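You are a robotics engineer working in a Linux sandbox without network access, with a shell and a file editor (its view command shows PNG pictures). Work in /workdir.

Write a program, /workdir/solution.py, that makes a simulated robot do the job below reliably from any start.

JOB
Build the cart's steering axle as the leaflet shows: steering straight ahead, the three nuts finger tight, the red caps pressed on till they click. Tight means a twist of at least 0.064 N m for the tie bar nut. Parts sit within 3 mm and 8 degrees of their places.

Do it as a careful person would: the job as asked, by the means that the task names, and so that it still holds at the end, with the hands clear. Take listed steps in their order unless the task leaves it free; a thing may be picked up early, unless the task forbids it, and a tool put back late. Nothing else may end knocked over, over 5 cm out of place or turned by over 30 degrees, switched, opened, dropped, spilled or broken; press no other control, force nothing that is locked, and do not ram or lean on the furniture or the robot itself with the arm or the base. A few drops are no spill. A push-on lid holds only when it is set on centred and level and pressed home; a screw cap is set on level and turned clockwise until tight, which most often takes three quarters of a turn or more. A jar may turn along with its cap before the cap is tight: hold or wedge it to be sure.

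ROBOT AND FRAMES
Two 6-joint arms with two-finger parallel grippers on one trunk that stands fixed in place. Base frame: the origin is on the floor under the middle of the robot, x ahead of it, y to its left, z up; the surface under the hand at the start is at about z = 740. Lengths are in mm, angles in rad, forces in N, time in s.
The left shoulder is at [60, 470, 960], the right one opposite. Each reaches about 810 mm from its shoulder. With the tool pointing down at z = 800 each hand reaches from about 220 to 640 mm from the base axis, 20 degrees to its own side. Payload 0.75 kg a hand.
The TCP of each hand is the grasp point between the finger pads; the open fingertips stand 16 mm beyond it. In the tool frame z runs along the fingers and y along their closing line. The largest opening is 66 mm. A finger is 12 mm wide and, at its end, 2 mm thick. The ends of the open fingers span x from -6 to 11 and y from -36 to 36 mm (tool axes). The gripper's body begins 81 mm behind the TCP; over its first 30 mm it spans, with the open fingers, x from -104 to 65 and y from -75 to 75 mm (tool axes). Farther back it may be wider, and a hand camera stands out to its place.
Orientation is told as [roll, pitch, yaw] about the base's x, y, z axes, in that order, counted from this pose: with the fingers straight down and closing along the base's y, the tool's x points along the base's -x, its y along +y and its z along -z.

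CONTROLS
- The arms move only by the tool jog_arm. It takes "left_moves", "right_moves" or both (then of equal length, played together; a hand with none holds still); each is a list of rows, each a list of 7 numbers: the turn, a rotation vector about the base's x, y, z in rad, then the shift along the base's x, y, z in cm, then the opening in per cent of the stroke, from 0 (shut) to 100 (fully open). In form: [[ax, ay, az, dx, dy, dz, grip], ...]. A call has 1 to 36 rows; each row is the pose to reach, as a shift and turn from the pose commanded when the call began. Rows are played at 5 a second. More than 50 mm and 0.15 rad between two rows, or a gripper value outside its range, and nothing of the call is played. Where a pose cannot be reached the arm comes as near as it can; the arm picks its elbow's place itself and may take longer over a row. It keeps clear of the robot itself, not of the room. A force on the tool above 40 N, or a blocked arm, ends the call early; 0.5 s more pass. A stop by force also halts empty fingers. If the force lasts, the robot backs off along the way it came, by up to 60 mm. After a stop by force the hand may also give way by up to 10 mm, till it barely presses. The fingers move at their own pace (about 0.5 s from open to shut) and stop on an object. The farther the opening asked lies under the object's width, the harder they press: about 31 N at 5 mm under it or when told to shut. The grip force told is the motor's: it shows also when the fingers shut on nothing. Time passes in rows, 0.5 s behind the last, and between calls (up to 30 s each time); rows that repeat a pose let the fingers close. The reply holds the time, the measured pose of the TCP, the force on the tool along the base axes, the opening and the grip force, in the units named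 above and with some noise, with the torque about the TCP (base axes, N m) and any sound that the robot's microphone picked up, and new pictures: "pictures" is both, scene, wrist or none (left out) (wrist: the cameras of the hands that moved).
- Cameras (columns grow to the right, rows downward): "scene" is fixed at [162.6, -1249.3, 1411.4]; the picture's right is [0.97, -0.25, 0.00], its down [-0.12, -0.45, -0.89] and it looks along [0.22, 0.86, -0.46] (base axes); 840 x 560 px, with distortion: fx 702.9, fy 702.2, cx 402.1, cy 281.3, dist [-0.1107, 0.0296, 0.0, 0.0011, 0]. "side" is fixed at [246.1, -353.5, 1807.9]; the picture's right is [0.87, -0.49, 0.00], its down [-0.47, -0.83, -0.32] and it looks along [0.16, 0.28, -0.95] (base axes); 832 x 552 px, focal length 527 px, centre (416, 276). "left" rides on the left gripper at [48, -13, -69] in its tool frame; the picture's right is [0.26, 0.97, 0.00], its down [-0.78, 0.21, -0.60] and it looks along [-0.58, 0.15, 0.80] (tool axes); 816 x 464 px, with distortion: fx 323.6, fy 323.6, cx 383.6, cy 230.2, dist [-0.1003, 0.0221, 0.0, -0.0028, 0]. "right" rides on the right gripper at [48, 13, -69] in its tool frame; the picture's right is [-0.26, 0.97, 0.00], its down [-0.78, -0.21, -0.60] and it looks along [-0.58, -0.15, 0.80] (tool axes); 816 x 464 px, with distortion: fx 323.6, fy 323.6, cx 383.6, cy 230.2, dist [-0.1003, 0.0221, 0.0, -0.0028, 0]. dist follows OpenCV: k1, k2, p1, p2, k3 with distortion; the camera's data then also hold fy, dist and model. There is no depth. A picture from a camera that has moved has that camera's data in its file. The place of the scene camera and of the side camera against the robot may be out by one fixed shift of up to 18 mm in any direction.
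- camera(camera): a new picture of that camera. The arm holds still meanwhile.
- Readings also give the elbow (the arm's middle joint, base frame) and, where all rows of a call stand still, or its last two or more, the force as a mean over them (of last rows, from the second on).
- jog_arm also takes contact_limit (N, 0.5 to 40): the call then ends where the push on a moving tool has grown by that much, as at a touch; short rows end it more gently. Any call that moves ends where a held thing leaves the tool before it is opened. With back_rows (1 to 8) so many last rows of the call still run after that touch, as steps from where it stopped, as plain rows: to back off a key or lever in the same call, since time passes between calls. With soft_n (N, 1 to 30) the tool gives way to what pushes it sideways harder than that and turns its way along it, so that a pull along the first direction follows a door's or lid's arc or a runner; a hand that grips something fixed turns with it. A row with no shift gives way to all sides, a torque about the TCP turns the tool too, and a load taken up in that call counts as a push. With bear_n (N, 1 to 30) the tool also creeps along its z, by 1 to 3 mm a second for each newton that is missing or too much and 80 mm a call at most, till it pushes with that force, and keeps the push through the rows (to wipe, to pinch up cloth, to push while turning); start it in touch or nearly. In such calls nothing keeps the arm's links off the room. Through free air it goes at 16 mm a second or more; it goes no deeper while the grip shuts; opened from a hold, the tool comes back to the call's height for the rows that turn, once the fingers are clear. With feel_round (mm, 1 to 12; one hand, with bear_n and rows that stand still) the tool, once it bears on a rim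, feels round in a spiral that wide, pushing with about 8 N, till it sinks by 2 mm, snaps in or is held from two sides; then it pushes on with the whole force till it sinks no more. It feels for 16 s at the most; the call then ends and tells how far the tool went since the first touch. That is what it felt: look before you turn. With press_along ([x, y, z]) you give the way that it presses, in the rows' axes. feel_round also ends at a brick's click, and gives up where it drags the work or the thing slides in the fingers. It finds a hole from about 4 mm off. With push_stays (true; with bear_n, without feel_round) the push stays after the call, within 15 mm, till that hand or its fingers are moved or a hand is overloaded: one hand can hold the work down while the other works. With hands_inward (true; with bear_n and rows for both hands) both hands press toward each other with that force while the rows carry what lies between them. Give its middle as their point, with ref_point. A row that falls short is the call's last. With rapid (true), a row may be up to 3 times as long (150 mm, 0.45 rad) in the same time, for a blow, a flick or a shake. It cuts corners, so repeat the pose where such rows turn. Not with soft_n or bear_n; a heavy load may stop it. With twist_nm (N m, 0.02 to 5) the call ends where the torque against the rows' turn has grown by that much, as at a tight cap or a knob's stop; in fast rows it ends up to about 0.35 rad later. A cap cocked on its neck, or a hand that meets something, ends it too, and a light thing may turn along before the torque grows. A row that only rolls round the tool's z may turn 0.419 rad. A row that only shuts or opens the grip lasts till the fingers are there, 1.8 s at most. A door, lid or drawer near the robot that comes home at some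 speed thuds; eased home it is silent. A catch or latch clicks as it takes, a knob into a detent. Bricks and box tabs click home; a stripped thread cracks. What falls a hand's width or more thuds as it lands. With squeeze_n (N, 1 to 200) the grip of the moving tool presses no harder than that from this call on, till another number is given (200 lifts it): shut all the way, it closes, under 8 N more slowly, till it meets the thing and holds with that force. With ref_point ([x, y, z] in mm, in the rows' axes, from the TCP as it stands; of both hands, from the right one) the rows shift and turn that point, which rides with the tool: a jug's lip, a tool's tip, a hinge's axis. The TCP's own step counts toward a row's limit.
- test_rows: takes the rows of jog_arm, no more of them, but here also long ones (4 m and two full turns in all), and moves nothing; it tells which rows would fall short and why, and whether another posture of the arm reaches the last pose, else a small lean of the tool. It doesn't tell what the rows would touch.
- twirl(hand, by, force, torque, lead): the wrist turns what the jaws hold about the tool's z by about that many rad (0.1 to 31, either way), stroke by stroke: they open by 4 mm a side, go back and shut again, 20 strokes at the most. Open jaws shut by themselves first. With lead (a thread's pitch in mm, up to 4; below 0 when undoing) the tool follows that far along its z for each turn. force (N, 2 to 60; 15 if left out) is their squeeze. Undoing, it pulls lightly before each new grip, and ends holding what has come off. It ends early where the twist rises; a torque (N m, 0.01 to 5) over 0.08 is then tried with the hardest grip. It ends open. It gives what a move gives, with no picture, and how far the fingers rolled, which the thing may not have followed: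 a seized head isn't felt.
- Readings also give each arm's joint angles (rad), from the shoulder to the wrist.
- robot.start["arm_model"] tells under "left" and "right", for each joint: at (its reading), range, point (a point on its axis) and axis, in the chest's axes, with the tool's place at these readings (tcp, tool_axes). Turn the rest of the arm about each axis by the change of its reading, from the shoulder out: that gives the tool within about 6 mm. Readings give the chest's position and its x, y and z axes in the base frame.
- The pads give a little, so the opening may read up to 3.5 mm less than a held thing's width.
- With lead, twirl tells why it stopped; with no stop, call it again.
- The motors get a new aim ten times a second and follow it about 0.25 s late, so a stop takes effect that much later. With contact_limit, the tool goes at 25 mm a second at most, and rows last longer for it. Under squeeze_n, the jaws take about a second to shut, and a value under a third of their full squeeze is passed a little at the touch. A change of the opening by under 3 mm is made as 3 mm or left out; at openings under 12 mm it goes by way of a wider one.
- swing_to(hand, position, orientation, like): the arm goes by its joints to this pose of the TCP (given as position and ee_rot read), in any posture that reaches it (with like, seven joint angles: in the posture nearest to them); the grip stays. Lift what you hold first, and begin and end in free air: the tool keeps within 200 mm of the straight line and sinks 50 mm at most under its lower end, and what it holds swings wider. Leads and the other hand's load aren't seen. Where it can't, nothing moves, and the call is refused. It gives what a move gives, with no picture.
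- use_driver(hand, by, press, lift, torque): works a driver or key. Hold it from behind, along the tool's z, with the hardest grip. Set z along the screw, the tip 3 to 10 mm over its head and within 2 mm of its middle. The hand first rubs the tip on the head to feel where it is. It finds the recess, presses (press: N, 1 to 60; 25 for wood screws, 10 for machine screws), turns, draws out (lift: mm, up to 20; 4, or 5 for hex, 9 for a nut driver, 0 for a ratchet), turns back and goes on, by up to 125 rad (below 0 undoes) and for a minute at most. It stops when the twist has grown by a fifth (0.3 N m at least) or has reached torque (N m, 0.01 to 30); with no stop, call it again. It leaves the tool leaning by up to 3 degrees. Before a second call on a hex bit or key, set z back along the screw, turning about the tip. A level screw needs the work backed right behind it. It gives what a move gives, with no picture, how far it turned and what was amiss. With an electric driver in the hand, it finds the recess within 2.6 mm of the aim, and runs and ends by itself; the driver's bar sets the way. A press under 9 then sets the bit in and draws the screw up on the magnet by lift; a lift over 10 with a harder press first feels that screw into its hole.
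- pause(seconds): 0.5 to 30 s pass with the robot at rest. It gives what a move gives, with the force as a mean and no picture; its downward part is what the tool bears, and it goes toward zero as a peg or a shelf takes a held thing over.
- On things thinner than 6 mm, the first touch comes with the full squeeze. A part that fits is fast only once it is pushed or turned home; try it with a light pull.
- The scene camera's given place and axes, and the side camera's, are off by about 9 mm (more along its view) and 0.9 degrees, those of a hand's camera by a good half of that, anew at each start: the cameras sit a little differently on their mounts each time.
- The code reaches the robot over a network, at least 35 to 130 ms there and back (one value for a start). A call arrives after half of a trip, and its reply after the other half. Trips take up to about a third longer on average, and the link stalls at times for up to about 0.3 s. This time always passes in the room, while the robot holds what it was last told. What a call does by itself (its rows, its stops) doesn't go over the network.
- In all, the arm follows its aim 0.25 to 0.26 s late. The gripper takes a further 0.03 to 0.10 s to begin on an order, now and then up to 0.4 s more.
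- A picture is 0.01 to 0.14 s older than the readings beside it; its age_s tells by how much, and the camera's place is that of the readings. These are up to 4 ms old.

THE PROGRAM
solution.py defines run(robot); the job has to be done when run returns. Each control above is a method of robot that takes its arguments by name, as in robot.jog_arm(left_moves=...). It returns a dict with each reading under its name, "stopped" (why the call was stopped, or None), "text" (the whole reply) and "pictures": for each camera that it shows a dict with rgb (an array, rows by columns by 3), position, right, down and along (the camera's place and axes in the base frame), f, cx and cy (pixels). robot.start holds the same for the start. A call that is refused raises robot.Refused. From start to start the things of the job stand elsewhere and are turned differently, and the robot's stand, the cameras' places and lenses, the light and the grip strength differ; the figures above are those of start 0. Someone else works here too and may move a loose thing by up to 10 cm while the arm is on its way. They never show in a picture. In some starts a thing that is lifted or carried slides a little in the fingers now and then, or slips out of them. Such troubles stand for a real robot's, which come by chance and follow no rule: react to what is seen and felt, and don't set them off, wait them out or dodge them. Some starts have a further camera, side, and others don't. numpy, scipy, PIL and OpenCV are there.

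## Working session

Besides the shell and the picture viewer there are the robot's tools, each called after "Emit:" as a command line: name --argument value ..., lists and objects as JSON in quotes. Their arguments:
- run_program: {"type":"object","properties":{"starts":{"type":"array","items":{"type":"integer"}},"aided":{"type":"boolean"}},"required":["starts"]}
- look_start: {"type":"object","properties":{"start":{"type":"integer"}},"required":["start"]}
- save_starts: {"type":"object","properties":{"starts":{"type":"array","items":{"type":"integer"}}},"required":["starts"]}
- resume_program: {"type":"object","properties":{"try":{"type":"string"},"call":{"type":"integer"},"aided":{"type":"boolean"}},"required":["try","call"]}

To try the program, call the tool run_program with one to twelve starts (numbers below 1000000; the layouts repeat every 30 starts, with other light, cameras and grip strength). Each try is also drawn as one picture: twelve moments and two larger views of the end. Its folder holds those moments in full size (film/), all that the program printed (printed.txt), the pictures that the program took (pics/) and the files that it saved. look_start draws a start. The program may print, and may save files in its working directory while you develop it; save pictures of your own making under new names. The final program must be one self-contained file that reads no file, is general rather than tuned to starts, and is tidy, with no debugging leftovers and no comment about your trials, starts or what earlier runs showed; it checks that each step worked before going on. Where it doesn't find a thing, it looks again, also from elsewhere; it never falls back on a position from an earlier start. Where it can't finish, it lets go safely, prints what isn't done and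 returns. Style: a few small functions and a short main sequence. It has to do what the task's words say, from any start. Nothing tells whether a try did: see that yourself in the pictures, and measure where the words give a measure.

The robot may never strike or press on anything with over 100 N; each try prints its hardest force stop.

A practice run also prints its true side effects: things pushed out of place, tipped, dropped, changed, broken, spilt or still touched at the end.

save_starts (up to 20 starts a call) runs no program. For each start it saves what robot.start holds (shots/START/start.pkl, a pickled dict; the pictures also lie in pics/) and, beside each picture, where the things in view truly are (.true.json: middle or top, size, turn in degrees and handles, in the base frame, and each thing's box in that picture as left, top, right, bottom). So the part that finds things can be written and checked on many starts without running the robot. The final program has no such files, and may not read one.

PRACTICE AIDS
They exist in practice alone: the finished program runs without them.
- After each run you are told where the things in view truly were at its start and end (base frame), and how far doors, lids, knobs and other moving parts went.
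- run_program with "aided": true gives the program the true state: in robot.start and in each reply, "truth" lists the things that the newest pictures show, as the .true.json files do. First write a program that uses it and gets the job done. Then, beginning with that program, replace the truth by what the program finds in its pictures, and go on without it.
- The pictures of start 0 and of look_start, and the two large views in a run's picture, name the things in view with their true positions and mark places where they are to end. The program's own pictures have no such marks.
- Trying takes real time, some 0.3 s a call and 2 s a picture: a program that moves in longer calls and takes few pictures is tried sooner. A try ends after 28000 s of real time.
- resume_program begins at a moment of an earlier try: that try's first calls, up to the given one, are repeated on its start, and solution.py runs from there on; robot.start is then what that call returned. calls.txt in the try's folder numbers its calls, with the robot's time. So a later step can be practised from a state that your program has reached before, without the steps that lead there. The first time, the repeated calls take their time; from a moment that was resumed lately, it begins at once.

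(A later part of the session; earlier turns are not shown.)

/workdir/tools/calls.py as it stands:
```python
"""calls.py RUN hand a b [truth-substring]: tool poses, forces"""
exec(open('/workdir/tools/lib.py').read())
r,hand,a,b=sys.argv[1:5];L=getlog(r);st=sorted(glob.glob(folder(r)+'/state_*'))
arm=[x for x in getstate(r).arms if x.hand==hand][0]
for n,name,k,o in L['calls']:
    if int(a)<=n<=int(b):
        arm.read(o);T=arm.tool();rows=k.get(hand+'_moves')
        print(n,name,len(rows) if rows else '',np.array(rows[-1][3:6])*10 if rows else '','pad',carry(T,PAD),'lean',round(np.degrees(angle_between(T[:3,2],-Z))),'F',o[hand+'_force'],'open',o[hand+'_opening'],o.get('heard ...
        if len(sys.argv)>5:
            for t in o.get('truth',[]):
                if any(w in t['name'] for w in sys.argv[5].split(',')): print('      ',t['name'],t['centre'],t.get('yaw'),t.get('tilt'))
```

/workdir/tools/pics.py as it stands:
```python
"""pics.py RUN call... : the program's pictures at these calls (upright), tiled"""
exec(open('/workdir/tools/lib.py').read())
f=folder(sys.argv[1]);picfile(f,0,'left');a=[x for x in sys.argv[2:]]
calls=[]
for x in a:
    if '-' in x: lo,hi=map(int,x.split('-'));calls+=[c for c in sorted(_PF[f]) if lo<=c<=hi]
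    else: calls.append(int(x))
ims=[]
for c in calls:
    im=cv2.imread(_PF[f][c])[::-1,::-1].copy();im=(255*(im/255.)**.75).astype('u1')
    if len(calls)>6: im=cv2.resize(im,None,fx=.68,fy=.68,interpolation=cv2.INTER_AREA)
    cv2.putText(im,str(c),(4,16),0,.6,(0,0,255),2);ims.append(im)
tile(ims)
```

```bash
cd /workdir; cat src/i_actions.py
```

```text
# ---------------------------------------------------------------- picking up and putting down

def examine(bench, part, views, least=0.0):
    """Takes a part's pose from fresh views, or strikes it off the bench if they do not show it."""
    relief = bench.relief(part) if part.middle[2] > BEAM_TOP + 5 else bench.ground(part)
    T, score, _ = locate(part.kind, part.middle, 6 + part.kind.radius / 6, views, bench.scene(part), relief)
    say('examine', part.kind.name, round(score, 2), carry(T, part.kind.middle), 'moved', carry(T, part.kind.middle) - part.middle, 'tilt', round(np.degrees(angle_between(T[:3, 2], Z))))  # dev
    event('examine', part.kind, T, views, bench.parts, bench.parts.index(part))  # dev
    if score < (least if part.kind.turns > 1 else 0.3):
        bench.strike_off(part)
        raise Trouble(f'the {part.kind.name} is not where it was seen')
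    part.pose = T


def look_closely(bench, part, least=0.0):
    arm, distance = bench.nearest_arm(part.middle), 150 + part.kind.radius
    first = look_at(bench, arm, part.middle, distance, floor=12)
    examine(bench, part, [first, look_at(bench, arm, part.middle, distance, [first.tool] * 2, 12)], least)


def feasible(plan, part):
    if np.isinf(plan.cost):
        raise Trouble(f'no hand can take the {part.kind.name}')
    return plan


def approach(bench, part, seat):
    """Looks at a part from two sides, ending over it. Gives the plan to carry it."""
    plan = plan_carry(bench, part, seat)
    if np.isinf(plan.cost):
        try:
            look_closely(bench, part)
            plan = feasible(plan_carry(bench, part, seat), part)
        except Trouble:
            bench.strike_off(part)
            bench.avoided.append(part.middle)
            raise
    arm, hover = plan.arm, shifted(plan.tool, Z * HOVER)
    views = [look_at(bench, arm, part.middle, 125 + 0.6 * part.kind.radius, [hover] * 2, 12)]
    arm.width = min(STROKE, plan.width + 30)
    travel(bench, arm, hover, picture=True)
    examine(bench, part, views + [arm.look()])
    plan = feasible(plan_carry(bench, part, seat, [arm]), part)
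    say('plan', arm.hand, round(plan.cost, 1), plan.final, plan.goal[:3, 3], 'tilt', round(np.degrees(angle_between(plan.tool[:3, 2], -Z))))  # dev
    return plan


def take_hold(bench, part, plan):
    """Comes down on a part and shuts the fingers, which centre it between them."""
    arm, hover = plan.arm, shifted(plan.tool, Z * HOVER)
    arm.width = plan.width + ROOM
    if norm(gap(arm.tool(), hover) * (1, 1, 1, 60, 60, 60)) > 15:
        travel(bench, arm, hover)
    arm.slide(shifted(plan.tool, Z * 18))
    arm.slide(shifted(plan.tool, Z * 8))
    arm.slide(plan.tool, touch=True)
    say('at grasp', gap(plan.tool, arm.tool()) * [1, 1, 1, 57, 57, 57])  # dev
    arm.trim(plan.tool, tolerance=1.8, tries=2)
    if not arm.touches and bench.relief(part).clearance(carry(plan.tool, hand_points(arm.width))) < 0.5:
        arm.slide(shifted(plan.tool, -3 * Z), touch=True)
    arm.grip(0)
    say('gripped', gap(plan.tool, arm.tool()) * [1, 1, 1, 57, 57, 57], arm.opening, 'of', plan.width)  # dev
    arm.load, arm.held = part, inverse(arm.tool()) @ part.pose
    arm.held[1, 3] = (inverse(plan.tool) @ part.pose)[1, 3]


def pick_up(bench, part, plan):
    take_hold(bench, part, plan)
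    if not plan.arm.holds(plan.width):
        let_go(plan.arm, max(plan.width, plan.arm.opening), HOVER)
        bench.strike_off(part)
        raise Trouble(f'the fingers have missed the {part.kind.name}')
    plan.arm.slide(shifted(plan.tool, Z * HOVER), picture=True)
    check_hold(bench, plan.arm, plan.width)


def pose_in_hand(kind, T, view, scene):
    """A held part's pose and the share of its edges that fits. A round part may have slid or pivoted, and a link spun in its hub."""
    pad, best = view.tool @ pose(PAD), (T, -1)
    if kind.turns > 1:
        spread, pivots = [2, 0.6, 1.2, 0.02, 0.1 if kind.turns > 6 else 0.03, 0.02], (0, -0.3, 0.3) if kind.turns > 6 else (0,)
        starts = [[pad @ nudge((x, 0, z, 0, pivot, 0)) @ inverse(pad) @ T for pivot in pivots] for z in (0, 2.5, -2.5) for x in (0, -2.5, 2.5)]
    else:
        spread = [1.5, 1.2, 0.5, 0.02, 0.06, 0.06]
        starts = [[T @ pose(rotation=turn(Z * spin))] for spin in ((0, -0.15, 0.15, -0.3, 0.3) if kind in LINKS else (0,))]
    for group in starts:
        for start in group:
            found = refine(kind, start, [view], scene, spread, (14, 8, 4, 2.5), pad)
            best = found if found[1] > best[1] + 0.12 else best
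            if best[1] > 0.6:
                return best
        if best[1] > 0.45:
            break
    return best


def check_hold(bench, arm, width):
    """Makes sure that the part is in the hand, and measures how it lies there. Gives the share of its edges that fits."""
    view, kind = arm.look(), arm.load.kind
    if not arm.holds(width):
        raise Trouble(f'the {kind.name} is not between the fingers')
    T, share = pose_in_hand(kind, arm.carried, view, bench.scene())
    event('held', kind, T, [view], bench.parts, bench.parts.index(arm.load))  # dev
    held = inverse(arm.tool()) @ T
    say('in hand', round(share, 2), arm.opening, carry(held @ inverse(arm.held), PAD) - PAD, np.degrees(turn_of(held @ inverse(arm.held))))  # dev
    arm.held, arm.load.pose = held, T
    if share < 0.2 and kind.turns == 1:
        raise Trouble(f'the {kind.name} has turned between the fingers')
    return share


def let_go(arm, width, rise):
    """Takes the load off the arm's springs, opens the fingers and lifts the hand for a picture."""
    arm.slack = np.zeros(6)
    arm.follow([arm.q], touch=True)
    if arm.load is not None:
        arm.load.pose, arm.load = arm.carried, None
    arm.grip(width + PLAY)
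    arm.rise(rise, picture=True)


def lower(arm, goal, **options):
    """Moves the held part straight to a pose. Gives how far from it the part stays."""
    arm.slide(goal @ inverse(arm.held), **options)
    return arm.carried[:3, 3] - goal[:3, 3]


def set_down(bench, arm, goal, width):
    part, goal = arm.load, rested(arm.load.kind, goal, bench.relief())
    travel(bench, arm, shifted(goal, Z * 25) @ inverse(arm.held))
    lower(arm, shifted(goal, Z * 6))
    lower(arm, shifted(goal, -Z), touch=True)
    say('set down', gap(goal, arm.carried) * [1, 1, 1, 57, 57, 57])  # dev
    let_go(arm, width, HOVER)
    examine(bench, part, [arm.look()])


def take_stock(bench, kind, views, checked):
    """Looks for parts in these views, and then closely at the doubtful ones whose places have not been checked."""
    for part in bench.find(kind, views):
        if all(norm(part.middle - place) > 20 for place in checked) and bench.admit(part):
            checked.append(part.middle)
            with contextlib.suppress(Trouble):
                look_closely(bench, part, 0.2)


def seek(bench, kind):
    """Looks for a missing part, first round where the last one went missing and then over the whole table."""
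    near = bench.nearest_arm(bench.lost)
    sweep = [(arm, np.array([x, y * arm.side, 0.0]), 0.8 * distance) for arm in sorted(bench.arms, key=lambda arm: arm is not near)
             for x, y, distance in SURVEY[::-1]]
    views, checked = [], []
    for arm, place, distance in [(near, bench.lost, distance) for distance in (220, 220, 260, 150)] + sweep:
        with contextlib.suppress(Trouble):
            views.append(look_at(bench, arm, place, distance, [view.tool for view in views if view.aims_near(place)], 25))
        if len(views) % 2 == 0:
            take_stock(bench, kind, views[-6:], checked)
        if kind not in bench.missing():
            return
    bench.avoided = []
    if not bench.loose(kind):
        raise Trouble(f'no {kind.name} is to be found')


def lift_clear(arm):
    """Lifts what a hand holds over the pins by short steps, and eases the grip if it is jammed."""
    for _ in range(10):
        low = arm.tool()[2, 3]
        arm.rise(12 if arm.opening > EMPTY else 40, touch=True)
        if arm.tool()[2, 3] < low + 3:
            arm.grip(0, squeeze_n=3)
        elif arm.carried[2, 3] > PIN_TOP + 8:
            break
    arm.grip(0, squeeze_n=200, pictures='wrist')


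def recover(bench, seat=None):
    """After trouble: lays down what a hand still holds, and strikes off what it has lost, unless that is in its seat."""
    for arm in bench.arms:
        part = arm.load
        if part is not None:
            part.pose = arm.carried
            lift_clear(arm)
            if arm.opening > EMPTY:
                lay_aside(bench, arm)
                continue
            arm.load = None
            if seat and norm((part.pose - seat.pose)[:2, 3]) < 15:
                check_seat(bench, arm, part, seat)
            else:
                bench.strike_off(part)


def lay_aside(bench, arm):
    """Sets the held part down on a free place. A washer is let go at a slant, so that it cannot stay on its edge."""
    part = arm.load
    rotation = arm.tool()[:3, :3] @ turn((X + Y) * 0.28 * (part.kind is WASHER)) @ arm.held[:3, :3]
    poses = pose([BAR_REST]) if part.kind is TIE_BAR else free_places(bench, part, part.middle, YAWS @ rotation)[:200]
    tools = shifted(poses, Z * 8) @ inverse(arm.held)
    costs = hand_cost(arm, tools, arm.opening + PLAY, bench.relief()).clip(0, 100)
    costs += 1000 * ~(arm.reaches(shifted(tools, -8 * Z)) & arm.reaches(shifted(tools, Z * HOVER)))
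    set_down(bench, arm, poses[costs.argmin()], max(arm.opening, 20))


# ---------------------------------------------------------------- fitting parts

def likeliest(tried):
    """The offset from the sighted place at which a pin most likely is, given those at which it was not."""
    offsets = np.mgrid[-4:4.1:0.25, -4:4.1:0.25, 0:1].reshape(3, -1).T
    odds = np.exp(-(norm(offsets, axis=1) / 2.6) ** 2)
    for offset in tried:
        odds *= 1 - 0.6 * np.exp(-(norm((offsets - offset)[:, :2], axis=1) / 1.8) ** 2)
    return offsets[odds.argmax()]


def line_up(bench, plan, seat, aside):
    """Looks at the held part and its host, and holds it just over its pin. Gives its pose in the seat as the camera sees that."""
    arm = plan.arm
    lower(arm, pose(seat.pose[:3, 3] + aside + Z * (seat.rise + (28 if seat.on_stud else 8)), plan.goal[:3, :3]), picture=True)
    check_hold(bench, arm, plan.width)
    if angle_between(arm.held[2, :3], plan.release[:3, 2] @ plan.goal[:3, :3]) > 0.45:
        raise Trouble(f'the {arm.load.kind.name} has turned between the fingers')
    goal = pose(bench.sight(arm.look(), seat), plan.goal[:3, :3])
    for height in (9, 3.5) if seat.on_stud else (3.5,):
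        lower(arm, shifted(goal, aside + Z * (seat.rise + height)))
    arm.trim(shifted(goal, aside + Z * (seat.rise + 3)), arm.held, 0.8)
    say('lined up', aside[:2], gap(goal, arm.carried) * [1, 1, 1, 57, 57, 57])  # dev
    return goal


def offers(bench, plan, seat, depth):
    """Lowers the held part on its pin again and again, round about the sighted place. Yields its pose in the seat and its offset."""
    arm, tried = plan.arm, []
    travel(bench, arm, shifted(plan.goal, Z * (seat.rise + (40 if seat.on_stud else 20))) @ inverse(arm.held))
    for _ in range(3 if arm.load.kind is TIE_BAR else 6):
        aside = likeliest(tried)
        goal = line_up(bench, plan, seat, aside)
        tried.append((arm.carried - goal)[:3, 3])
        aim, thin = shifted(goal, aside + Z * (seat.rise - depth)), arm.load.kind is WASHER
        left = lower(arm, aim, touch=True, picture=thin)[2]
        if 3.8 < left < 6 < seat.rise:
            say('half in', gap(goal, arm.carried) * [1, 1, 1, 57, 57, 57], arm.reply[arm.hand + '_force'])  # dev
            lower(arm, shifted(aim, -aside / 2 - 5 * Z), touch=True, picture=thin)
        say('threading', gap(goal, arm.carried) * [1, 1, 1, 57, 57, 57], 'rise', seat.rise, arm.reply[arm.hand + '_force'])  # dev
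        fits = not thin or check_hold(bench, arm, plan.width) > 0.3 and arm.load.tilt < 0.3
        reached = (arm.carried - goal)[:3, 3]
        if fits:
            yield goal, reached
        tried.append(reached)
        arm.rise(14)
    raise Trouble(f'the {arm.load.kind.name} does not go on its pin')


def started(bench, plan, seat):
    """Offers the held part till it goes some way down its pin. Gives its pose in the seat."""
    return next(goal for goal, offset in offers(bench, plan, seat, 8) if offset[2] < seat.rise - 4.2 and norm(offset[:2]) < 4.5)


def slide_down(arm, goal):
    """Takes a part that is started on its pin down to its seat, pushing harder and rocking it where it binds."""
    stalls = 0
    while stalls < 6:
        start = arm.carried[2, 3] - goal[2, 3]
        if start < (2.5 if stalls < 2 else 5):
            return
        over, rock = max(start - 16, -2.5 - 2 * min(stalls, 3)), turn(Z * 1.9 * stalls) @ X * 0.025 * (stalls > 1)
        left = over + lower(arm, pose(goal[:3, 3] + Z * over, turn(rock) @ goal[:3, :3]), touch=True)[2]
        say('down', stalls, gap(goal, arm.carried) * [1, 1, 1, 57, 57, 57], arm.reply[arm.hand + '_force'])  # dev
        stalls += left > start - 4
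    raise Trouble(f'the {arm.load.kind.name} sticks on its pin')


def facing(view, place, asides, heights):
    """A grid of points on the upright plane through a place that faces a camera."""
    side = unit(np.cross(place - view.eye, Z))
    return place + np.array([[Z * height + side * aside for aside in asides] for height in heights])


def seat_score(bench, part, view):
    """How well a picture agrees with a part lying in its seat."""
    shift, scene = bench.track(view, part if part.kind in LINKS else part.seat.host, 0.3), bench.scene(part)
    if part.kind is NUT:
        beside = facing(view, carry(part.seat.host.pose, (LEVER, 0, NUT_START - 1)) + shift, (-5.8, -5, 5, 5.8), (-3, -1, 1, 3))
        say('seat nut', view.share(beside, 'brass'))  # dev
        return view.share(beside, 'brass') - 0.3
    height, reaches = (1, (5, 3, 2)) if part.kind is WASHER else (4, (12, 6, 3, 2))
    T, share = refine(part.kind, shifted(part.pose, shift), [view], scene, [0.5, 0.5, height, 0.01, 0.01, 0.01], reaches, part.seat.pose)
    overlap, area = agreement(part.kind, T[None], [Patch(view, part.middle, part.kind.radius + 15, scene)])[:, 0]
    say('seat', part.kind.name, round(overlap / max(area, 1), 2), round(share, 2), T[:3, 3] - shift - part.seat.pose[:3, 3])  # dev
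    event('seat', part.kind, T, [view], bench.parts, bench.parts.index(part))  # dev
    return min(overlap / max(area, 1), 4 * share - 1.25 if part.kind is WASHER else 1)


def check_seat(bench, arm, part, seat):
    """Makes sure, from several sides if need be, that a part that has left the hand lies in its seat and not on top of its pin."""
    part.pose, part.seat = pose(seat.pose[:3, 3], righting(part.pose[:3, 2]) @ part.pose[:3, :3]), seat
    views = [arm.look()]
    scores = [seat_score(bench, part, views[-1])]
    for distance in (190, 150, 230):
        if max(scores) < 0.1:
            views.append(look_at(bench, arm, part.middle, distance + 0.5 * part.kind.radius, [view.tool for view in views], 20))
            scores.append(seat_score(bench, part, views[-1]))
    if max(scores) < -0.2:
        part.pose, part.seat = shifted(part.pose, Z * seat.rise), None
        examine(bench, part, views[-3:])
        if norm((part.pose - seat.pose)[:3, 3]) > 3:
            raise Trouble(f'the {part.kind.name} is not in its seat')
        part.seat = seat


def leave_in_seat(bench, plan, seat, goal):
    arm, part = plan.arm, plan.arm.load
    slide_down(arm, shifted(goal, Z * seat.drop))
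    let_go(arm, plan.width, max(seat.rise + 10, HOVER))
    check_seat(bench, arm, part, seat)


def slide_on(bench, plan, seat):
    """Slides the held part down its pin or stud."""
    leave_in_seat(bench, plan, seat, started(bench, plan, seat))


def slide_bar_on(bench, plan, seat):
    """Lowers the tie bar on the studs. While an end stays on top of its stud, the bar draws the other links to and fro."""
    angle = np.mean([yaw_of(link.pose) for link in links(bench)])
    goal = started(bench, plan, Seat(bench.beam, seat.host.pose[:3, 3] + turn(Z * angle) @ seat.place, seat.rise))
    for swing in (0, 0.05, -0.05, 0.09, -0.09, 0.125, -0.125):
        there = shifted(goal, (turn(Z * (angle + swing)) - turn(Z * angle)) @ X * LEVER)
        if swing:
            lower(plan.arm, shifted(there, Z * 11.5), touch=True)
        miss = lower(plan.arm, shifted(there, Z * 2), touch=True)
        say('bar', swing, gap(there, plan.arm.carried) * [1, 1, 1, 57, 57, 57], plan.arm.reply[plan.arm.hand + '_force'])  # dev
        if miss[2] < 3:
            return leave_in_seat(bench, plan, seat, there)
    raise Trouble('the tie bar does not go on all three studs')


def passes_bar(bench, link):
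    """Looks whether a link's stud stands out of the tie bar, with no spacer to be seen round its foot."""
    views = []
    for _ in range(3):
        views.append(observe(bench, link, LEVER, views))
        place = carry(link.pose, (LEVER, 0, 18)) + bench.track(views[-1], link)
        stud, foot = facing(views[-1], place, (-2.5, -1, 1, 2.5), (3, 5, 7, 9)), place + [np.c_[circle(0, 0, 7), np.zeros(32)]]
        say('passes', link.kind.name, views[-1].share(stud, 'brass', 'white'), views[-1].share(foot, 'blue'))  # dev
        if views[-1].share(stud, 'brass', 'white') > 0.4 and views[-1].share(foot, 'blue') < 0.2:
            return True
    return False


def draw_near(bench, bar, seat):
    """Draws the tie bar along its rests, if that makes for a much better grip."""
    def cost(T):
        lying, bar.pose = bar.pose, T
        carrying, bar.pose = plan_carry(bench, bar, seat).cost, lying
        return carrying + (0 if T is lying else 2 + plan_haul(bench, bar, T, relief).cost / 4)
    relief = bench.relief(bar)
    goal = min([bar.pose] + [pose(np.add(BAR_REST, (-10, 40 * arm.side, 0))) for arm in bench.arms], key=cost)
    if goal is not bar.pose:
        arm = plan_haul(bench, bar, goal, relief).arm
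        examine(bench, bar, [look_at(bench, arm, carry(bar.pose, Y * 70 * arm.side), 230)])
        plan = feasible(plan_haul(bench, bar, goal, relief), bar)
        take_hold(bench, bar, plan)
        plan.arm.slide(plan.release)
        plan.arm.trim(plan.release, tolerance=12)
        let_go(plan.arm, plan.width + 5, HOVER)
        bar.pose = goal


def move_aside(bench, part):
    """Takes a loose part to a place on the board where the links do not come, away from the table's edge."""
    for _ in range(3):
        spots = [T[:3, 3] for T in free_places(bench, part, part.middle * Y + 300 * X, YAWS[:1]) if not swept(T[:3, 3], 45)]
        seat = min((Seat(bench.beam, spot, HOVER) for spot in spots[:4]), key=lambda seat: plan_carry(bench, part, seat).cost, default=None)
        if seat is None or not swept(part.middle, 25 if part.kind is DRAWBAR_PIN else 40):
            return
        plan = approach(bench, part, seat)
        pick_up(bench, part, plan)
        set_down(bench, plan.arm, plan.release @ plan.arm.held, plan.width)


def uncover(bench, part, seat):
    """Swings a link off a part that lies under it. If the seat swings too, the part is first brought out into the open."""
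    swing = plan_uncovering(bench, part)
    if swing:
        say('uncover', part.kind.name, part.middle, swing[0].kind.name, swing[1])  # dev
        stands_at(bench, *swing, 0.1)
        if swing[0] is seat.host or bench.tied:
            move_aside(bench, part)
            raise Trouble(f'the {part.kind.name} lay under the steering')


def fit(bench, kind, seat, method=slide_on):
    """Fetches a part of this kind, by way of the board if need be, and fits it. Gives the part in the seat."""
    recover(bench, seat)
    for _ in range(8):
        if bench.occupant(kind, seat):
            return bench.occupant(kind, seat)
        mark(bench, kind.name)  # dev
        if kind in bench.missing():
            seek(bench, kind)
        perched = [part for part in bench.loose(kind) if norm((part.pose - seat.pose)[:3, 3] - Z * seat.rise) < 9]
        part = min(perched or bench.loose(kind), key=lambda part: plan_carry(bench, part, seat).cost)
        if kind is TIE_BAR:
            draw_near(bench, part, seat)
        elif kind.turns > 1 and not perched:
            uncover(bench, part, seat)
        plan = approach(bench, part, seat)
        pick_up(bench, part, plan)
        if plan.final:
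            plan.goal = shifted(plan.goal, -Z * seat.drop)
            method(bench, plan, seat)
        else:
            set_down(bench, plan.arm, plan.release @ plan.arm.held, plan.width)
    raise Trouble(f'the {kind.name} has not come to its seat')
```

```bash
cd /workdir; python3 tools/pics.py 028_start36 517 556 593 >/dev/null; grep -n "spacer" runs/028_start36/printed.txt | head -40 | cut -c1-150
```

```text
9:[38 118s] identify spacer [180. 124.] [173. 126.   5.] 0.65 0
10:[38 118s] identify spacer [ 12. 316.] [ 13. 314.   5.] 0.61 0
11:[38 118s] identify spacer [-108.  400.] [-105.  398.    5.] 0.72 0
207:[305 636s] MARK spacer
208:[307 648s] examine spacer 0.8 [-105.34  397.76    5.2 ] moved [ 0.06 -0.53 -0.13] tilt 0
214:[319 667s] examine spacer 0.83 [-98.44  41.52   5.05] moved [ 0.5  -0.38 -1.1 ] tilt 0
215:[319 667s] MARK spacer
216:[322 685s] examine spacer 0.87 [-99.04  42.72   5.1 ] moved [-0.59  1.2   0.06] tilt 0
229:[339 707s] seat spacer 0.53 0.84 [-0.2  -0.18  2.17]
243:[353 729s] MARK spacer
244:[356 743s] examine spacer 0.8 [ 13.5  313.73   5.15] moved [ 0.19 -0.58  0.11] tilt 0
250:[367 761s] examine spacer 0.82 [-97.96  41.76   5.02] moved [ 1.09 -0.37 -1.63] tilt 0
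251:[367 761s] MARK spacer
252:[370 776s] examine spacer 0.86 [-98.95  42.58   5.12] moved [-0.99  0.82  0.1 ] tilt 0
265:[387 799s] seat spacer 0.53 0.8 [-0.11 -0.36  2.46]
275:[401 823s] MARK spacer
276:[404 832s] examine spacer 0.89 [173.39 126.01   4.98] moved [0.36 0.04 0.1 ] tilt 0
277:Trying again, as no hand can take the spacer.
278:[404 832s] MARK spacer
279:[406 839s] identify spacer [174. 124.] [173. 126.   5.] 0.82 13
280:[408 844s] identify spacer [180. 124.] [173. 126.   5.] 0.72 0
281:[410 851s] identify spacer [180. 124.] [173. 126.   5.] 0.72 0
282:[412 858s] identify spacer [180. 124.] [173. 126.   5.] 0.51 0
283:[417 873s] identify spacer [174. 124.] [173. 126.   5.] 0.7 11
284:[419 881s] identify spacer [180. 124.] [174. 126.   5.] 0.62 0
285:[422 890s] identify spacer [180. 124.] [174. 126.   5.] 0.62 0
286:[435 924s] identify spacer [ 84. -44.] [ 48. -40.   5.] -0.06 0
287:[437 930s] identify spacer [ 84. -44.] [101. -83.   5.] -0.17 0
288:Trying again, as no spacer is to be found.
289:[437 930s] MARK spacer
290:[440 942s] identify spacer [180. 124.] [173. 126.   4.] 0.68 8
291:[442 951s] examine spacer 0.7 [173.49 125.7    4.14] moved [ 0.49 -0.48 -0.2 ] tilt 5
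292:Trying again, as no hand can take the spacer.
293:[442 951s] MARK spacer
294:[444 959s] identify spacer [180. 124.] [173. 126.   5.] 0.49 0
295:[447 967s] identify spacer [180. 124.] [173. 126.   5.] 0.68 0
296:[449 974s] identify spacer [180. 124.] [173. 126.   5.] 0.68 0
297:[451 981s] identify spacer [174. 124.] [173. 126.   5.] 0.77 0
298:[459 1005s] identify spacer [192. 136.] [173. 126.   5.] 0.33 0
299:[473 1047s] identify spacer [180. 130.] [174. 126.   5.] 0.39 0
```

View /workdir/v/a.png

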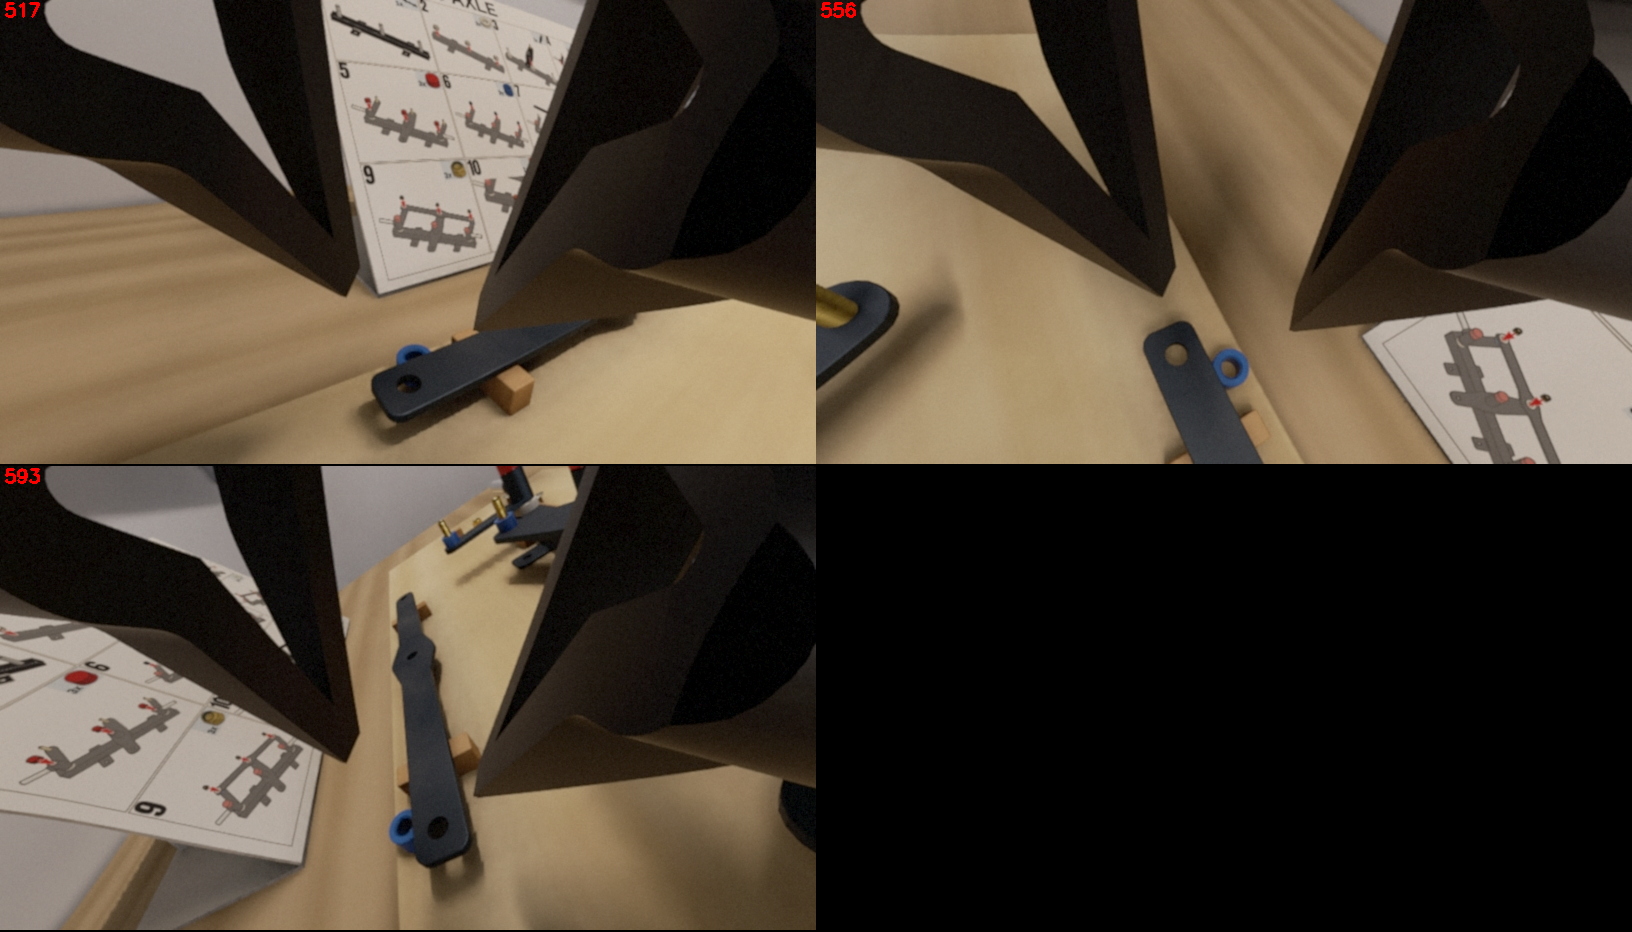

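```bash
cd /workdir; grep -n "MARK tie bar" runs/028_start40/printed.txt | head -3; n=$(grep -n "MARK tie bar" runs/028_start40/printed.txt | head -1 | cut -d: -f1); sed -n "$((n-6)),$((n+62))p" runs/028_start40/printed.txt | cut -c1-170
```

```text
328:[532 1192s] MARK tie bar
401:[629 1382s] MARK tie bar
408:[636 1406s] MARK tie bar
[523 1171s] steer -64.8 [8.0, -5.7, 0.3] 21.6
[524 1172s] track left knuckle 0.39 [0.08 0.35 0.23] -60.3
[524 1172s] steer -65.7 [3.5, -1.4, -3.5] 21.6
[529 1184s] track yoke 0.68 [0.55 0.54 0.02] -60.1
[530 1186s] track right knuckle 0.54 [0.19 0.39 0.64] -60.3
[532 1192s] track left knuckle 0.5 [ 0.32  0.03 -0.17] -60.7
[532 1192s] MARK tie bar
[535 1205s] examine tie bar 0.75 [154.23  -1.86  15.42] moved [ 0.99 -2.16 -0.07] tilt 0
[535 1205s] plan right 4.7 True [ 39.84 -69.37  46.7 ] tilt 31
[538 1210s] at grasp [ 1.95 -0.5   0.23  0.06 -0.41  0.02]
[541 1214s] gripped [-0.18  0.34  0.83 -0.04  0.8   0.24] 33.5 of 34.5
[542 1215s] in hand 0.47 33.5 [ 1.01 -0.27 -0.25] [-0.08 -1.55 -0.06]
[544 1218s] in hand 0.69 33.5 [ 0.36  0.2  -0.07] [-0.01 -0.94 -0.04]
[544 1218s] track beam 0.45 [ 1.35 -1.05  0.3 ] 0.0
[548 1222s] lined up [0. 0.] [ 0.09 -0.93 18.54 -0.52 -0.37 -0.28]
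[549 1224s] threading [-0.29  0.32  9.22  0.19 -0.08  0.23] rise 16.3 [-2.5, -1.9, -0.6]
[550 1225s] bar 0 [ 1.99  1.44  7.65  0.68 -0.7   0.22] [-1.9, -1.9, 4.1]
[552 1227s] bar 0.05 [ 1.82  1.69  8.13  0.54 -0.49  0.26] [0.3, -1.2, 4.3]
[554 1229s] bar -0.05 [ 1.92  1.29  7.71  0.49 -0.53  0.44] [-0.5, -1.5, 3.2]
[556 1231s] bar 0.09 [ 2.32  1.86  8.14  0.54 -0.48  0.28] [0.6, -1.5, 2.1]
[558 1233s] bar -0.09 [ 2.12  1.22  7.71  0.58 -0.78  0.44] [1.1, -0.7, 3.7]
[560 1235s] bar 0.125 [ 1.68  1.66  7.91  0.54 -0.62  0.2 ] [-0.2, -0.5, 4.3]
[562 1238s] bar -0.125 [ 0.27  0.59  3.44  0.32 -0.22  0.25] [0.7, -0.8, 0.3]
[563 1239s] down 0 [ 0.55  0.73 -0.09  0.43 -0.12  0.29] [-0.1, -1.1, 1.1]
[566 1243s] track yoke 0.5 [ 1.62 -1.2   0.39] -67.3
[566 1243s] seat tie bar 0.38 0.49 [ 0.26 -0.04  2.71]
[567 1246s] track right knuckle 0.46 [ 0.39 -0.69  0.9 ] -65.3
[567 1246s] track right knuckle 0.47 [ 0.39 -0.82  0.89] -65.2
[567 1246s] passes right knuckle 1.0 0.0
[568 1248s] track yoke 0.62 [ 0.34 -0.38  0.63] -67.2
[568 1248s] track yoke 0.62 [ 0.34 -0.38  0.63] -67.2
[568 1248s] passes yoke 1.0 0.0
[569 1250s] track left knuckle 0.59 [ 0.3  -0.68  0.36] -66.4
[569 1250s] track left knuckle 0.6 [ 0.3  -0.69  0.35] -66.4
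[569 1250s] passes left knuckle 0.0 0.0
[571 1257s] track left knuckle 0.48 [ 0.18 -0.05  0.19] -65.2
[571 1257s] track left knuckle 0.51 [ 0.19 -0.02  0.17] -69.1
[571 1257s] passes left knuckle 0.0 0.03125
[572 1261s] track left knuckle 0.53 [ 0.1   0.32 -0.29] -66.6
[572 1261s] track left knuckle 0.52 [ 0.12  0.18 -0.32] -67.4
[572 1261s] passes left knuckle 0.0 0.0
Trying again, as the tie bar is not on all three studs.
[573 1264s] track right knuckle 0.49 [-0.34  0.02  0.76] -65.2
[574 1266s] track yoke 0.59 [ 0.32 -0.12  0.34] -67.1
[576 1273s] track left knuckle 0.51 [ 0.21 -0.22  0.24] -56.3
[579 1284s] examine tie bar 0.32 [ 30.82 -73.16  48.88] moved [-0.05  0.84  0.18] tilt 0
[579 1284s] plan right 0.5 True [ 31.07 -73.72  46.7 ] tilt 8
[582 1289s] at grasp [-0.75 -0.17 -0.43  0.29 -0.2  -0.08]
[583 1291s] gripped [-0.37 -1.17 -1.04  0.05 -0.2  -0.35] 33.5 of 34.5
[584 1293s] in hand 0.81 33.5 [1.51 1.56 0.16] [-0.28  0.33 -0.36]
[589 1303s] set down [-67.73 -58.82  -1.67   0.1   -0.43   0.  ]
[592 1307s] examine tie bar 0.62 [ 84.09 -60.47   2.42] moved [-0.88 -0.76 -6.24] tilt 0
[592 1307s] MARK set_steering
[593 1310s] track yoke 0.61 [ 0.14  0.07 -0.08] -69.2
[598 1320s] at grasp [-3.02 -0.97 -0.94  0.1   0.38 -0.43]
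[601 1324s] gripped [-0.31 -0.18  0.65  0.13  0.27 -0.13] 32.4 of 32.0
[602 1325s] track yoke 0.46 [ 0.78 -0.05  0.34] -67.3
[602 1325s] steer -67.1 [1.6, -1.9, 0.2] 32.4
[607 1337s] track right knuckle 0.61 [ 0.3  -0.12  0.75] -67.5
[609 1344s] track left knuckle 0.47 [ 0.63 -0.19  0.04] -55.7
[613 1351s] at grasp [-0.77 -0.35  0.12 -0.15 -0.2  -0.02]
[614 1353s] gripped [-0.9   1.55 -3.12  0.4  -0.02 -0.  ] 21.6 of 22.0
[615 1354s] track left knuckle 0.38 [ 0.19 -0.24 -0.5 ] -64.2
[615 1354s] steer -65.4 [1.7, -1.6, -0.4] 21.6
[616 1356s] track left knuckle 0.35 [ 0.23 -0.24 -0.27] -66.1
[616 1356s] steer -68.4 [2.9, -2.5, 0.6] 21.6
[617 1357s] track left knuckle 0.35 [ 0.08  0.18 -0.08] -66.3
[617 1357s] steer -69.4 [5.6, -5.4, 0.4] 21.6
[618 1358s] track left knuckle 0.33 [-0.09 -0.07  0.2 ] -66.7
```

```bash
cd /workdir; python3 tools/pics.py 028_start40 566 567 568 569 571 572 576 579 >/dev/null; python3 tools/calls.py 028_start40 right 548 590 "tie bar middle" 2>/dev/null | cut -c1-220 | head -60
```

```text
548 jog_arm 2 [0.05 1.19 1.19] pad [ 41.08 -72.17  65.91] lean 33 F [-0.9, -0.5, -2.0] open 33.5  
549 jog_arm 3 [ 2.9   0.7  -8.91] pad [ 40.71 -70.93  56.58] lean 33 F [-2.5, -1.9, -0.6] open 33.5  
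550 jog_arm 2 [-1.24 -0.14 -7.27] pad [ 42.98 -69.81  55.01] lean 34 F [-1.9, -1.9, 4.1] open 33.5  
551 jog_arm 2 [ 4.86  4.49 17.26] pad [ 44.37 -68.91  59.67] lean 33 F [-1.3, -1.0, -2.7] open 33.5  
552 jog_arm 3 [ -3.6   -2.44 -18.7 ] pad [ 46.25 -67.5   55.49] lean 34 F [0.3, -1.2, 4.3] open 33.5  
553 jog_arm 3 [-4.25 -2.85 21.79] pad [ 38.09 -72.73  57.2 ] lean 33 F [2.5, 2.3, -4.6] open 33.5  
554 jog_arm 2 [ -2.72  -1.26 -21.9 ] pad [ 39.39 -71.85  55.07] lean 34 F [-0.5, -1.5, 3.2] open 33.5  
555 jog_arm 2 [11.98  7.57 12.79] pad [ 47.31 -67.06  59.58] lean 33 F [-3.3, -1.6, -1.1] open 33.5  
556 jog_arm 3 [ -2.35  -1.62 -12.65] pad [ 49.4  -65.56  55.49] lean 34 F [0.6, -1.5, 2.1] open 33.5  
557 jog_arm 3 [-9.83 -5.75 21.87] pad [ 35.57 -73.85  57.27] lean 33 F [4.5, 1.8, -4.9] open 33.5  
558 jog_arm 2 [ -2.69  -1.64 -22.05] pad [ 36.7  -73.3   55.07] lean 34 F [1.1, -0.7, 3.7] open 33.5  
559 jog_arm 3 [17.13 10.69 12.88] pad [ 49.31 -65.84  59.63] lean 33 F [-3.2, -3.1, -1.9] open 33.5  
560 jog_arm 3 [ -2.34  -1.61 -12.66] pad [ 51.04 -64.11  55.27] lean 34 F [-0.2, -0.5, 4.3] open 33.5  
561 jog_arm 4 [-14.68  -8.61  21.74] pad [ 31.85 -75.84  56.98] lean 33 F [3.6, 1.4, -4.2] open 33.5  
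562 jog_arm 2 [ -2.69  -1.64 -21.99] pad [ 32.29 -75.05  50.8 ] lean 33 F [0.7, -0.8, 0.3] open 33.5  
563 jog_arm 2 [-0.04  0.02 -4.53] pad [ 32.57 -74.91  47.27] lean 34 F [-0.1, -1.1, 1.1] open 33.5  
564 jog_arm 2 [3.66 1.87 9.98] pad [ 32.64 -74.68  47.81] lean 34 F [-1.7, -1.2, -2.6] open 33.5  
565 jog_arm 4 [0. 0. 0.] pad [ 33.24 -74.07  49.35] lean 34 F [-1.1, -1.0, -0.6] open 41.4  
566 jog_arm 6 [ 2.51  1.54 50.18] pad [ 35.28 -71.57  92.15] lean 34 F [1.2, 1.1, -1.8] open 41.4  
567 jog_arm 9 [  -5.11 -143.67   12.51] pad [  26.66 -217.72  114.78] lean 9 F [-0.1, -1.2, 1.4] open 41.4  
568 jog_arm 5 [  4.51 143.05   2.13] pad [ 28.01 -78.51 113.36] lean 8 F [-3.0, -3.4, 0.4] open 41.4  
569 jog_arm 4 [ -8.74 129.99  -0.96] pad [ 21.13  51.79 109.63] lean 17 F [-2.4, -3.2, 0.3] open 41.4  
570 jog_arm 22 [-4.9   7.23  1.1 ] pad [ 24.86  50.74 110.37] lean 9 F [-3.7, -5.0, -1.1] open 41.4  
571 jog_arm 3 [-0.95  0.06  0.15] pad [ 24.    51.35 110.64] lean 9 F [-3.7, -4.6, -0.9] open 41.4  
572 jog_arm 12 [-11.41   1.2   12.05] pad [ 10.46  50.57 105.32] lean 16 F [3.4, 5.7, -0.3] open 41.4  
573 jog_arm 7 [  18.88 -218.91   -1.95] pad [  22.54 -165.59  114.39] lean 8 F [3.3, 2.3, -0.7] open 41.4  
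574 jog_arm 5 [-17.98 132.94  -7.41] pad [  6.7  -33.71 115.5 ] lean 0 F [-2.3, -2.8, 0.2] open 41.4  
575 jog_arm 15 [-119.45 -402.66   68.34] pad [-117.09 -422.63  187.11] lean 1 F [3.0, 0.5, -0.4] open 41.4  
576 jog_arm   pad [-117.76 -422.78  186.23] lean 1 F [2.4, -0.1, -0.8] open 41.4  
577 jog_arm   pad [-117.96 -422.77  186.13] lean 1 F [2.7, -0.4, 0.7] open 41.4  
578 jog_arm 12 [140.72 370.59 -18.93] pad [ 22.09 -58.67 162.88] lean 1 F [-4.5, -3.4, -1.5] open 41.4  
579 jog_arm 15 [  4.63  -9.   -78.82] pad [ 33.17 -76.65  89.52] lean 8 F [0.0, -0.5, 1.7] open 64.4  
580 jog_arm 4 [ -3.09   4.4  -24.24] pad [ 29.89 -73.24  64.88] lean 8 F [-0.9, -0.8, 2.0] open 46.4  
581 jog_arm 2 [ 1.53 -0.3  -9.41] pad [ 30.73 -72.15  55.85] lean 7 F [-1.0, -0.4, 1.0] open 46.4  
582 jog_arm 2 [ 0.86 -1.46 -8.41] pad [ 30.11 -73.07  46.92] lean 7 F [-1.3, -1.7, 1.0] open 46.4  
583 jog_arm 4 [0. 0. 0.] pad [ 30.45 -74.13  46.33] lean 7 F [-4.1, -2.4, 2.1] open 33.5  
584 jog_arm 6 [ 2.17  3.46 55.96] pad [ 29.92 -74.    78.69] lean 8 F [1.2, 1.8, -3.7] open 33.5  
585 jog_arm 3 [-0.42 -0.52 12.02] pad [ 29.25 -73.82  91.2 ] lean 8 F [0.2, 0.7, -3.8] open 33.5  
586 jog_arm 4 [0. 0. 0.] pad [ 29.57 -73.7   91.88] lean 8 F [1.9, 1.9, -3.6] open 33.5  
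587 jog_arm 6 [ 56.    12.19 -69.39] pad [ 88.17 -60.42  39.78] lean 7 F [1.1, -0.3, -1.4] open 33.5  
588 jog_arm 11 [ -5.12   0.56 -26.8 ] pad [ 83.07 -60.89  13.6 ] lean 8 F [-4.9, -5.0, -1.3] open 33.5  
589 jog_arm 11 [5.16 2.36 0.06] pad [ 86.85 -58.48  11.78] lean 7 F [-5.6, -5.5, -1.5] open 33.5  
590 jog_arm 2 [0.73 1.63 7.1 ] pad [ 86.55 -59.18   6.11] lean 7 F [4.6, 5.4, -3.3] open 33.5  
```

View /workdir/v/a.png

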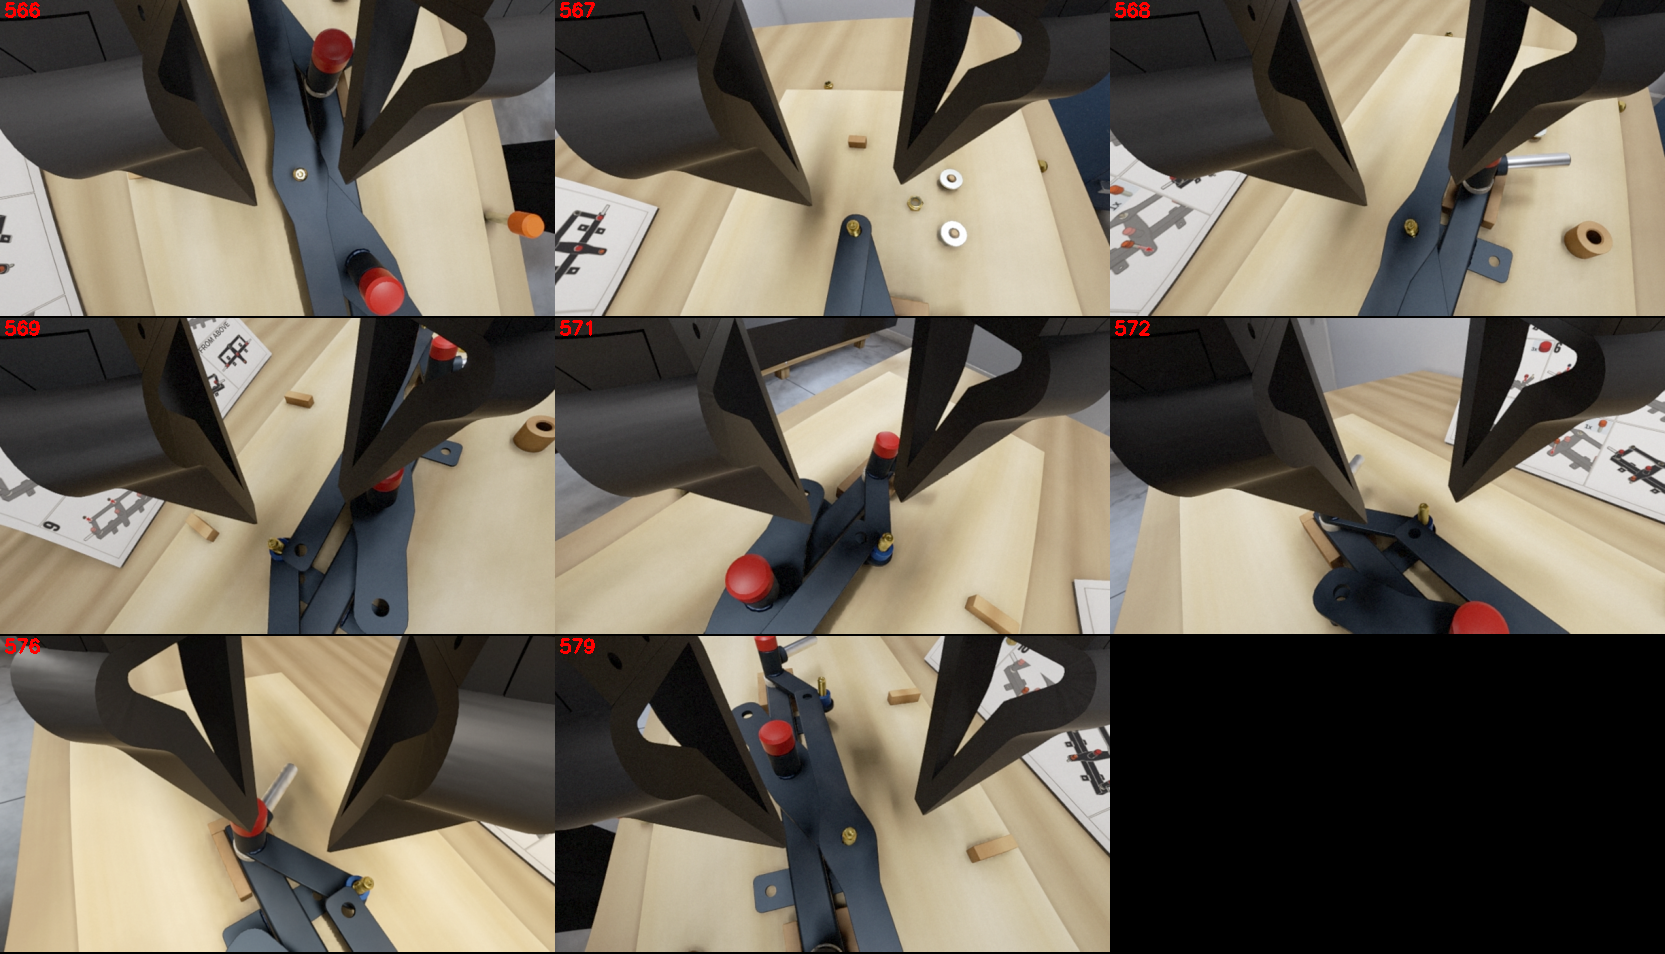

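```bash
cd /workdir; for r in runs/028_start* runs/027_start* runs/026_start*; do echo "$r: $(grep -E '\] bar ' $r/printed.txt | sed -E 's/.*\] bar ([-0-9.]+) \[ *([-0-9.]+) +([-0-9.]+) +([-0-9.]+).*/\1:\4/' | tr '\n' ' ' | cut -c1-150)"; done; grep -n "TIE_BAR\|BAR_REST" src/b_models.py src/f_finding.py; grep -h "CALL\|KEY" runs/028_start*/printed.txt | grep -v "torque grew\|snap" | cut -c1-200 | head -40
```

```text
runs/028_start30: 0:4.04 
runs/028_start33: 0:2.97 
runs/028_start36: 
runs/028_start38: 0:2.33 
runs/028_start40: 0:7.65 0.05:8.13 -0.05:7.71 0.09:8.14 -0.09:7.71 0.125:7.91 -0.125:3.44 
runs/028_start42: 0:4.49 
runs/028_start44: 0:1.57 
runs/028_start47: 0:1.45 
runs/028_start49: 0:4.89 
runs/028_start55: 0:3.22 
runs/028_start57: 0:5.54 0.05:5.07 -0.05:5.13 0.09:4.94 
runs/028_start58: 0:2.97 
runs/027_start11: 0:7.19 0.05:7.79 -0.05:4.7 
runs/027_start15: 0:3.6 
runs/027_start16: 0:3.17 
runs/027_start18: 0:6.73 0.05:8.13 -0.05:8.28 0.09:8.03 -0.09:8.07 0.125:8.3 -0.125:8.43 0:2.17 
runs/027_start2: 0:6.69 0.05:5.51 -0.05:7.86 0.09:4.36 
runs/027_start20: 
runs/027_start21: 
runs/027_start23: 0:5.14 0.05:5.49 -0.05:5.15 0.09:5. 
runs/027_start24: 0:7.48 0.05:5.88 -0.05:8.01 0.09:4.44 
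runs/027_start29: 0:4.77 
runs/027_start3: 
runs/027_start9: 0:2.99 
runs/026_start1: 
runs/026_start13: 
runs/026_start16: 
runs/026_start22: 
runs/026_start26: 
runs/026_start3: 
runs/026_start4: 
runs/026_start5: 
runs/026_start7: 
runs/026_start9: 
src/b_models.py:38:PEGS, BAR_REST = [(-43.4, y, 9.0) for y in (-232, -284, -336)], (153.0, 0.0, 14.0)
src/b_models.py:186:YOKE, TIE_BAR, LEAFLET = yoke(), tie_bar(), leaflet()
src/f_finding.py:204:    if kind is TIE_BAR:
src/f_finding.py:212:    return relief.under(points, 3).max() - relief.under(points).min() > 2 and kind is not TIE_BAR
src/f_finding.py:272:    WANTED = [(TIE_BAR, 1), (YOKE, 1), (LEFT_KNUCKLE, 1), (RIGHT_KNUCKLE, 1), (DRAWBAR_PIN, 1), (CAP, 3), (SPACER, 3),
src/f_finding.py:284:        return any(bar.seat for bar in self.of(TIE_BAR))
src/f_finding.py:408:        places = [(np.add(place, kind.middle), 6) for place in {TIE_BAR: [BAR_REST], WASHER: PEGS}.get(kind, [])]
[230 518s] CALL jog_arm stopped in row 4 (right hand): the force on the tool passed its limit at 40 N (the readings are from after the stop); the commanded pose is now the measured one []
[159 379s] CALL jog_arm stopped in row 5 (right hand): the held thing left the tool; the commanded pose is now the measured one []
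[253 570s] CALL jog_arm stopped in row 6 (left hand): the held thing left the tool; the commanded pose is now the measured one []
[167 526s] CALL jog_arm stopped in row 6 (left hand): the held thing left the tool; the commanded pose is now the measured one []
[147 355s] CALL jog_arm stopped in row 4 (right hand): the held thing left the tool; the commanded pose is now the measured one []
[364 801s] CALL jog_arm stopped in row 9 (left hand): the held thing left the tool; the commanded pose is now the measured one []
[605 1262s] CALL jog_arm stopped in row 6 (right hand): the held thing left the tool; the commanded pose is now the measured one []
```

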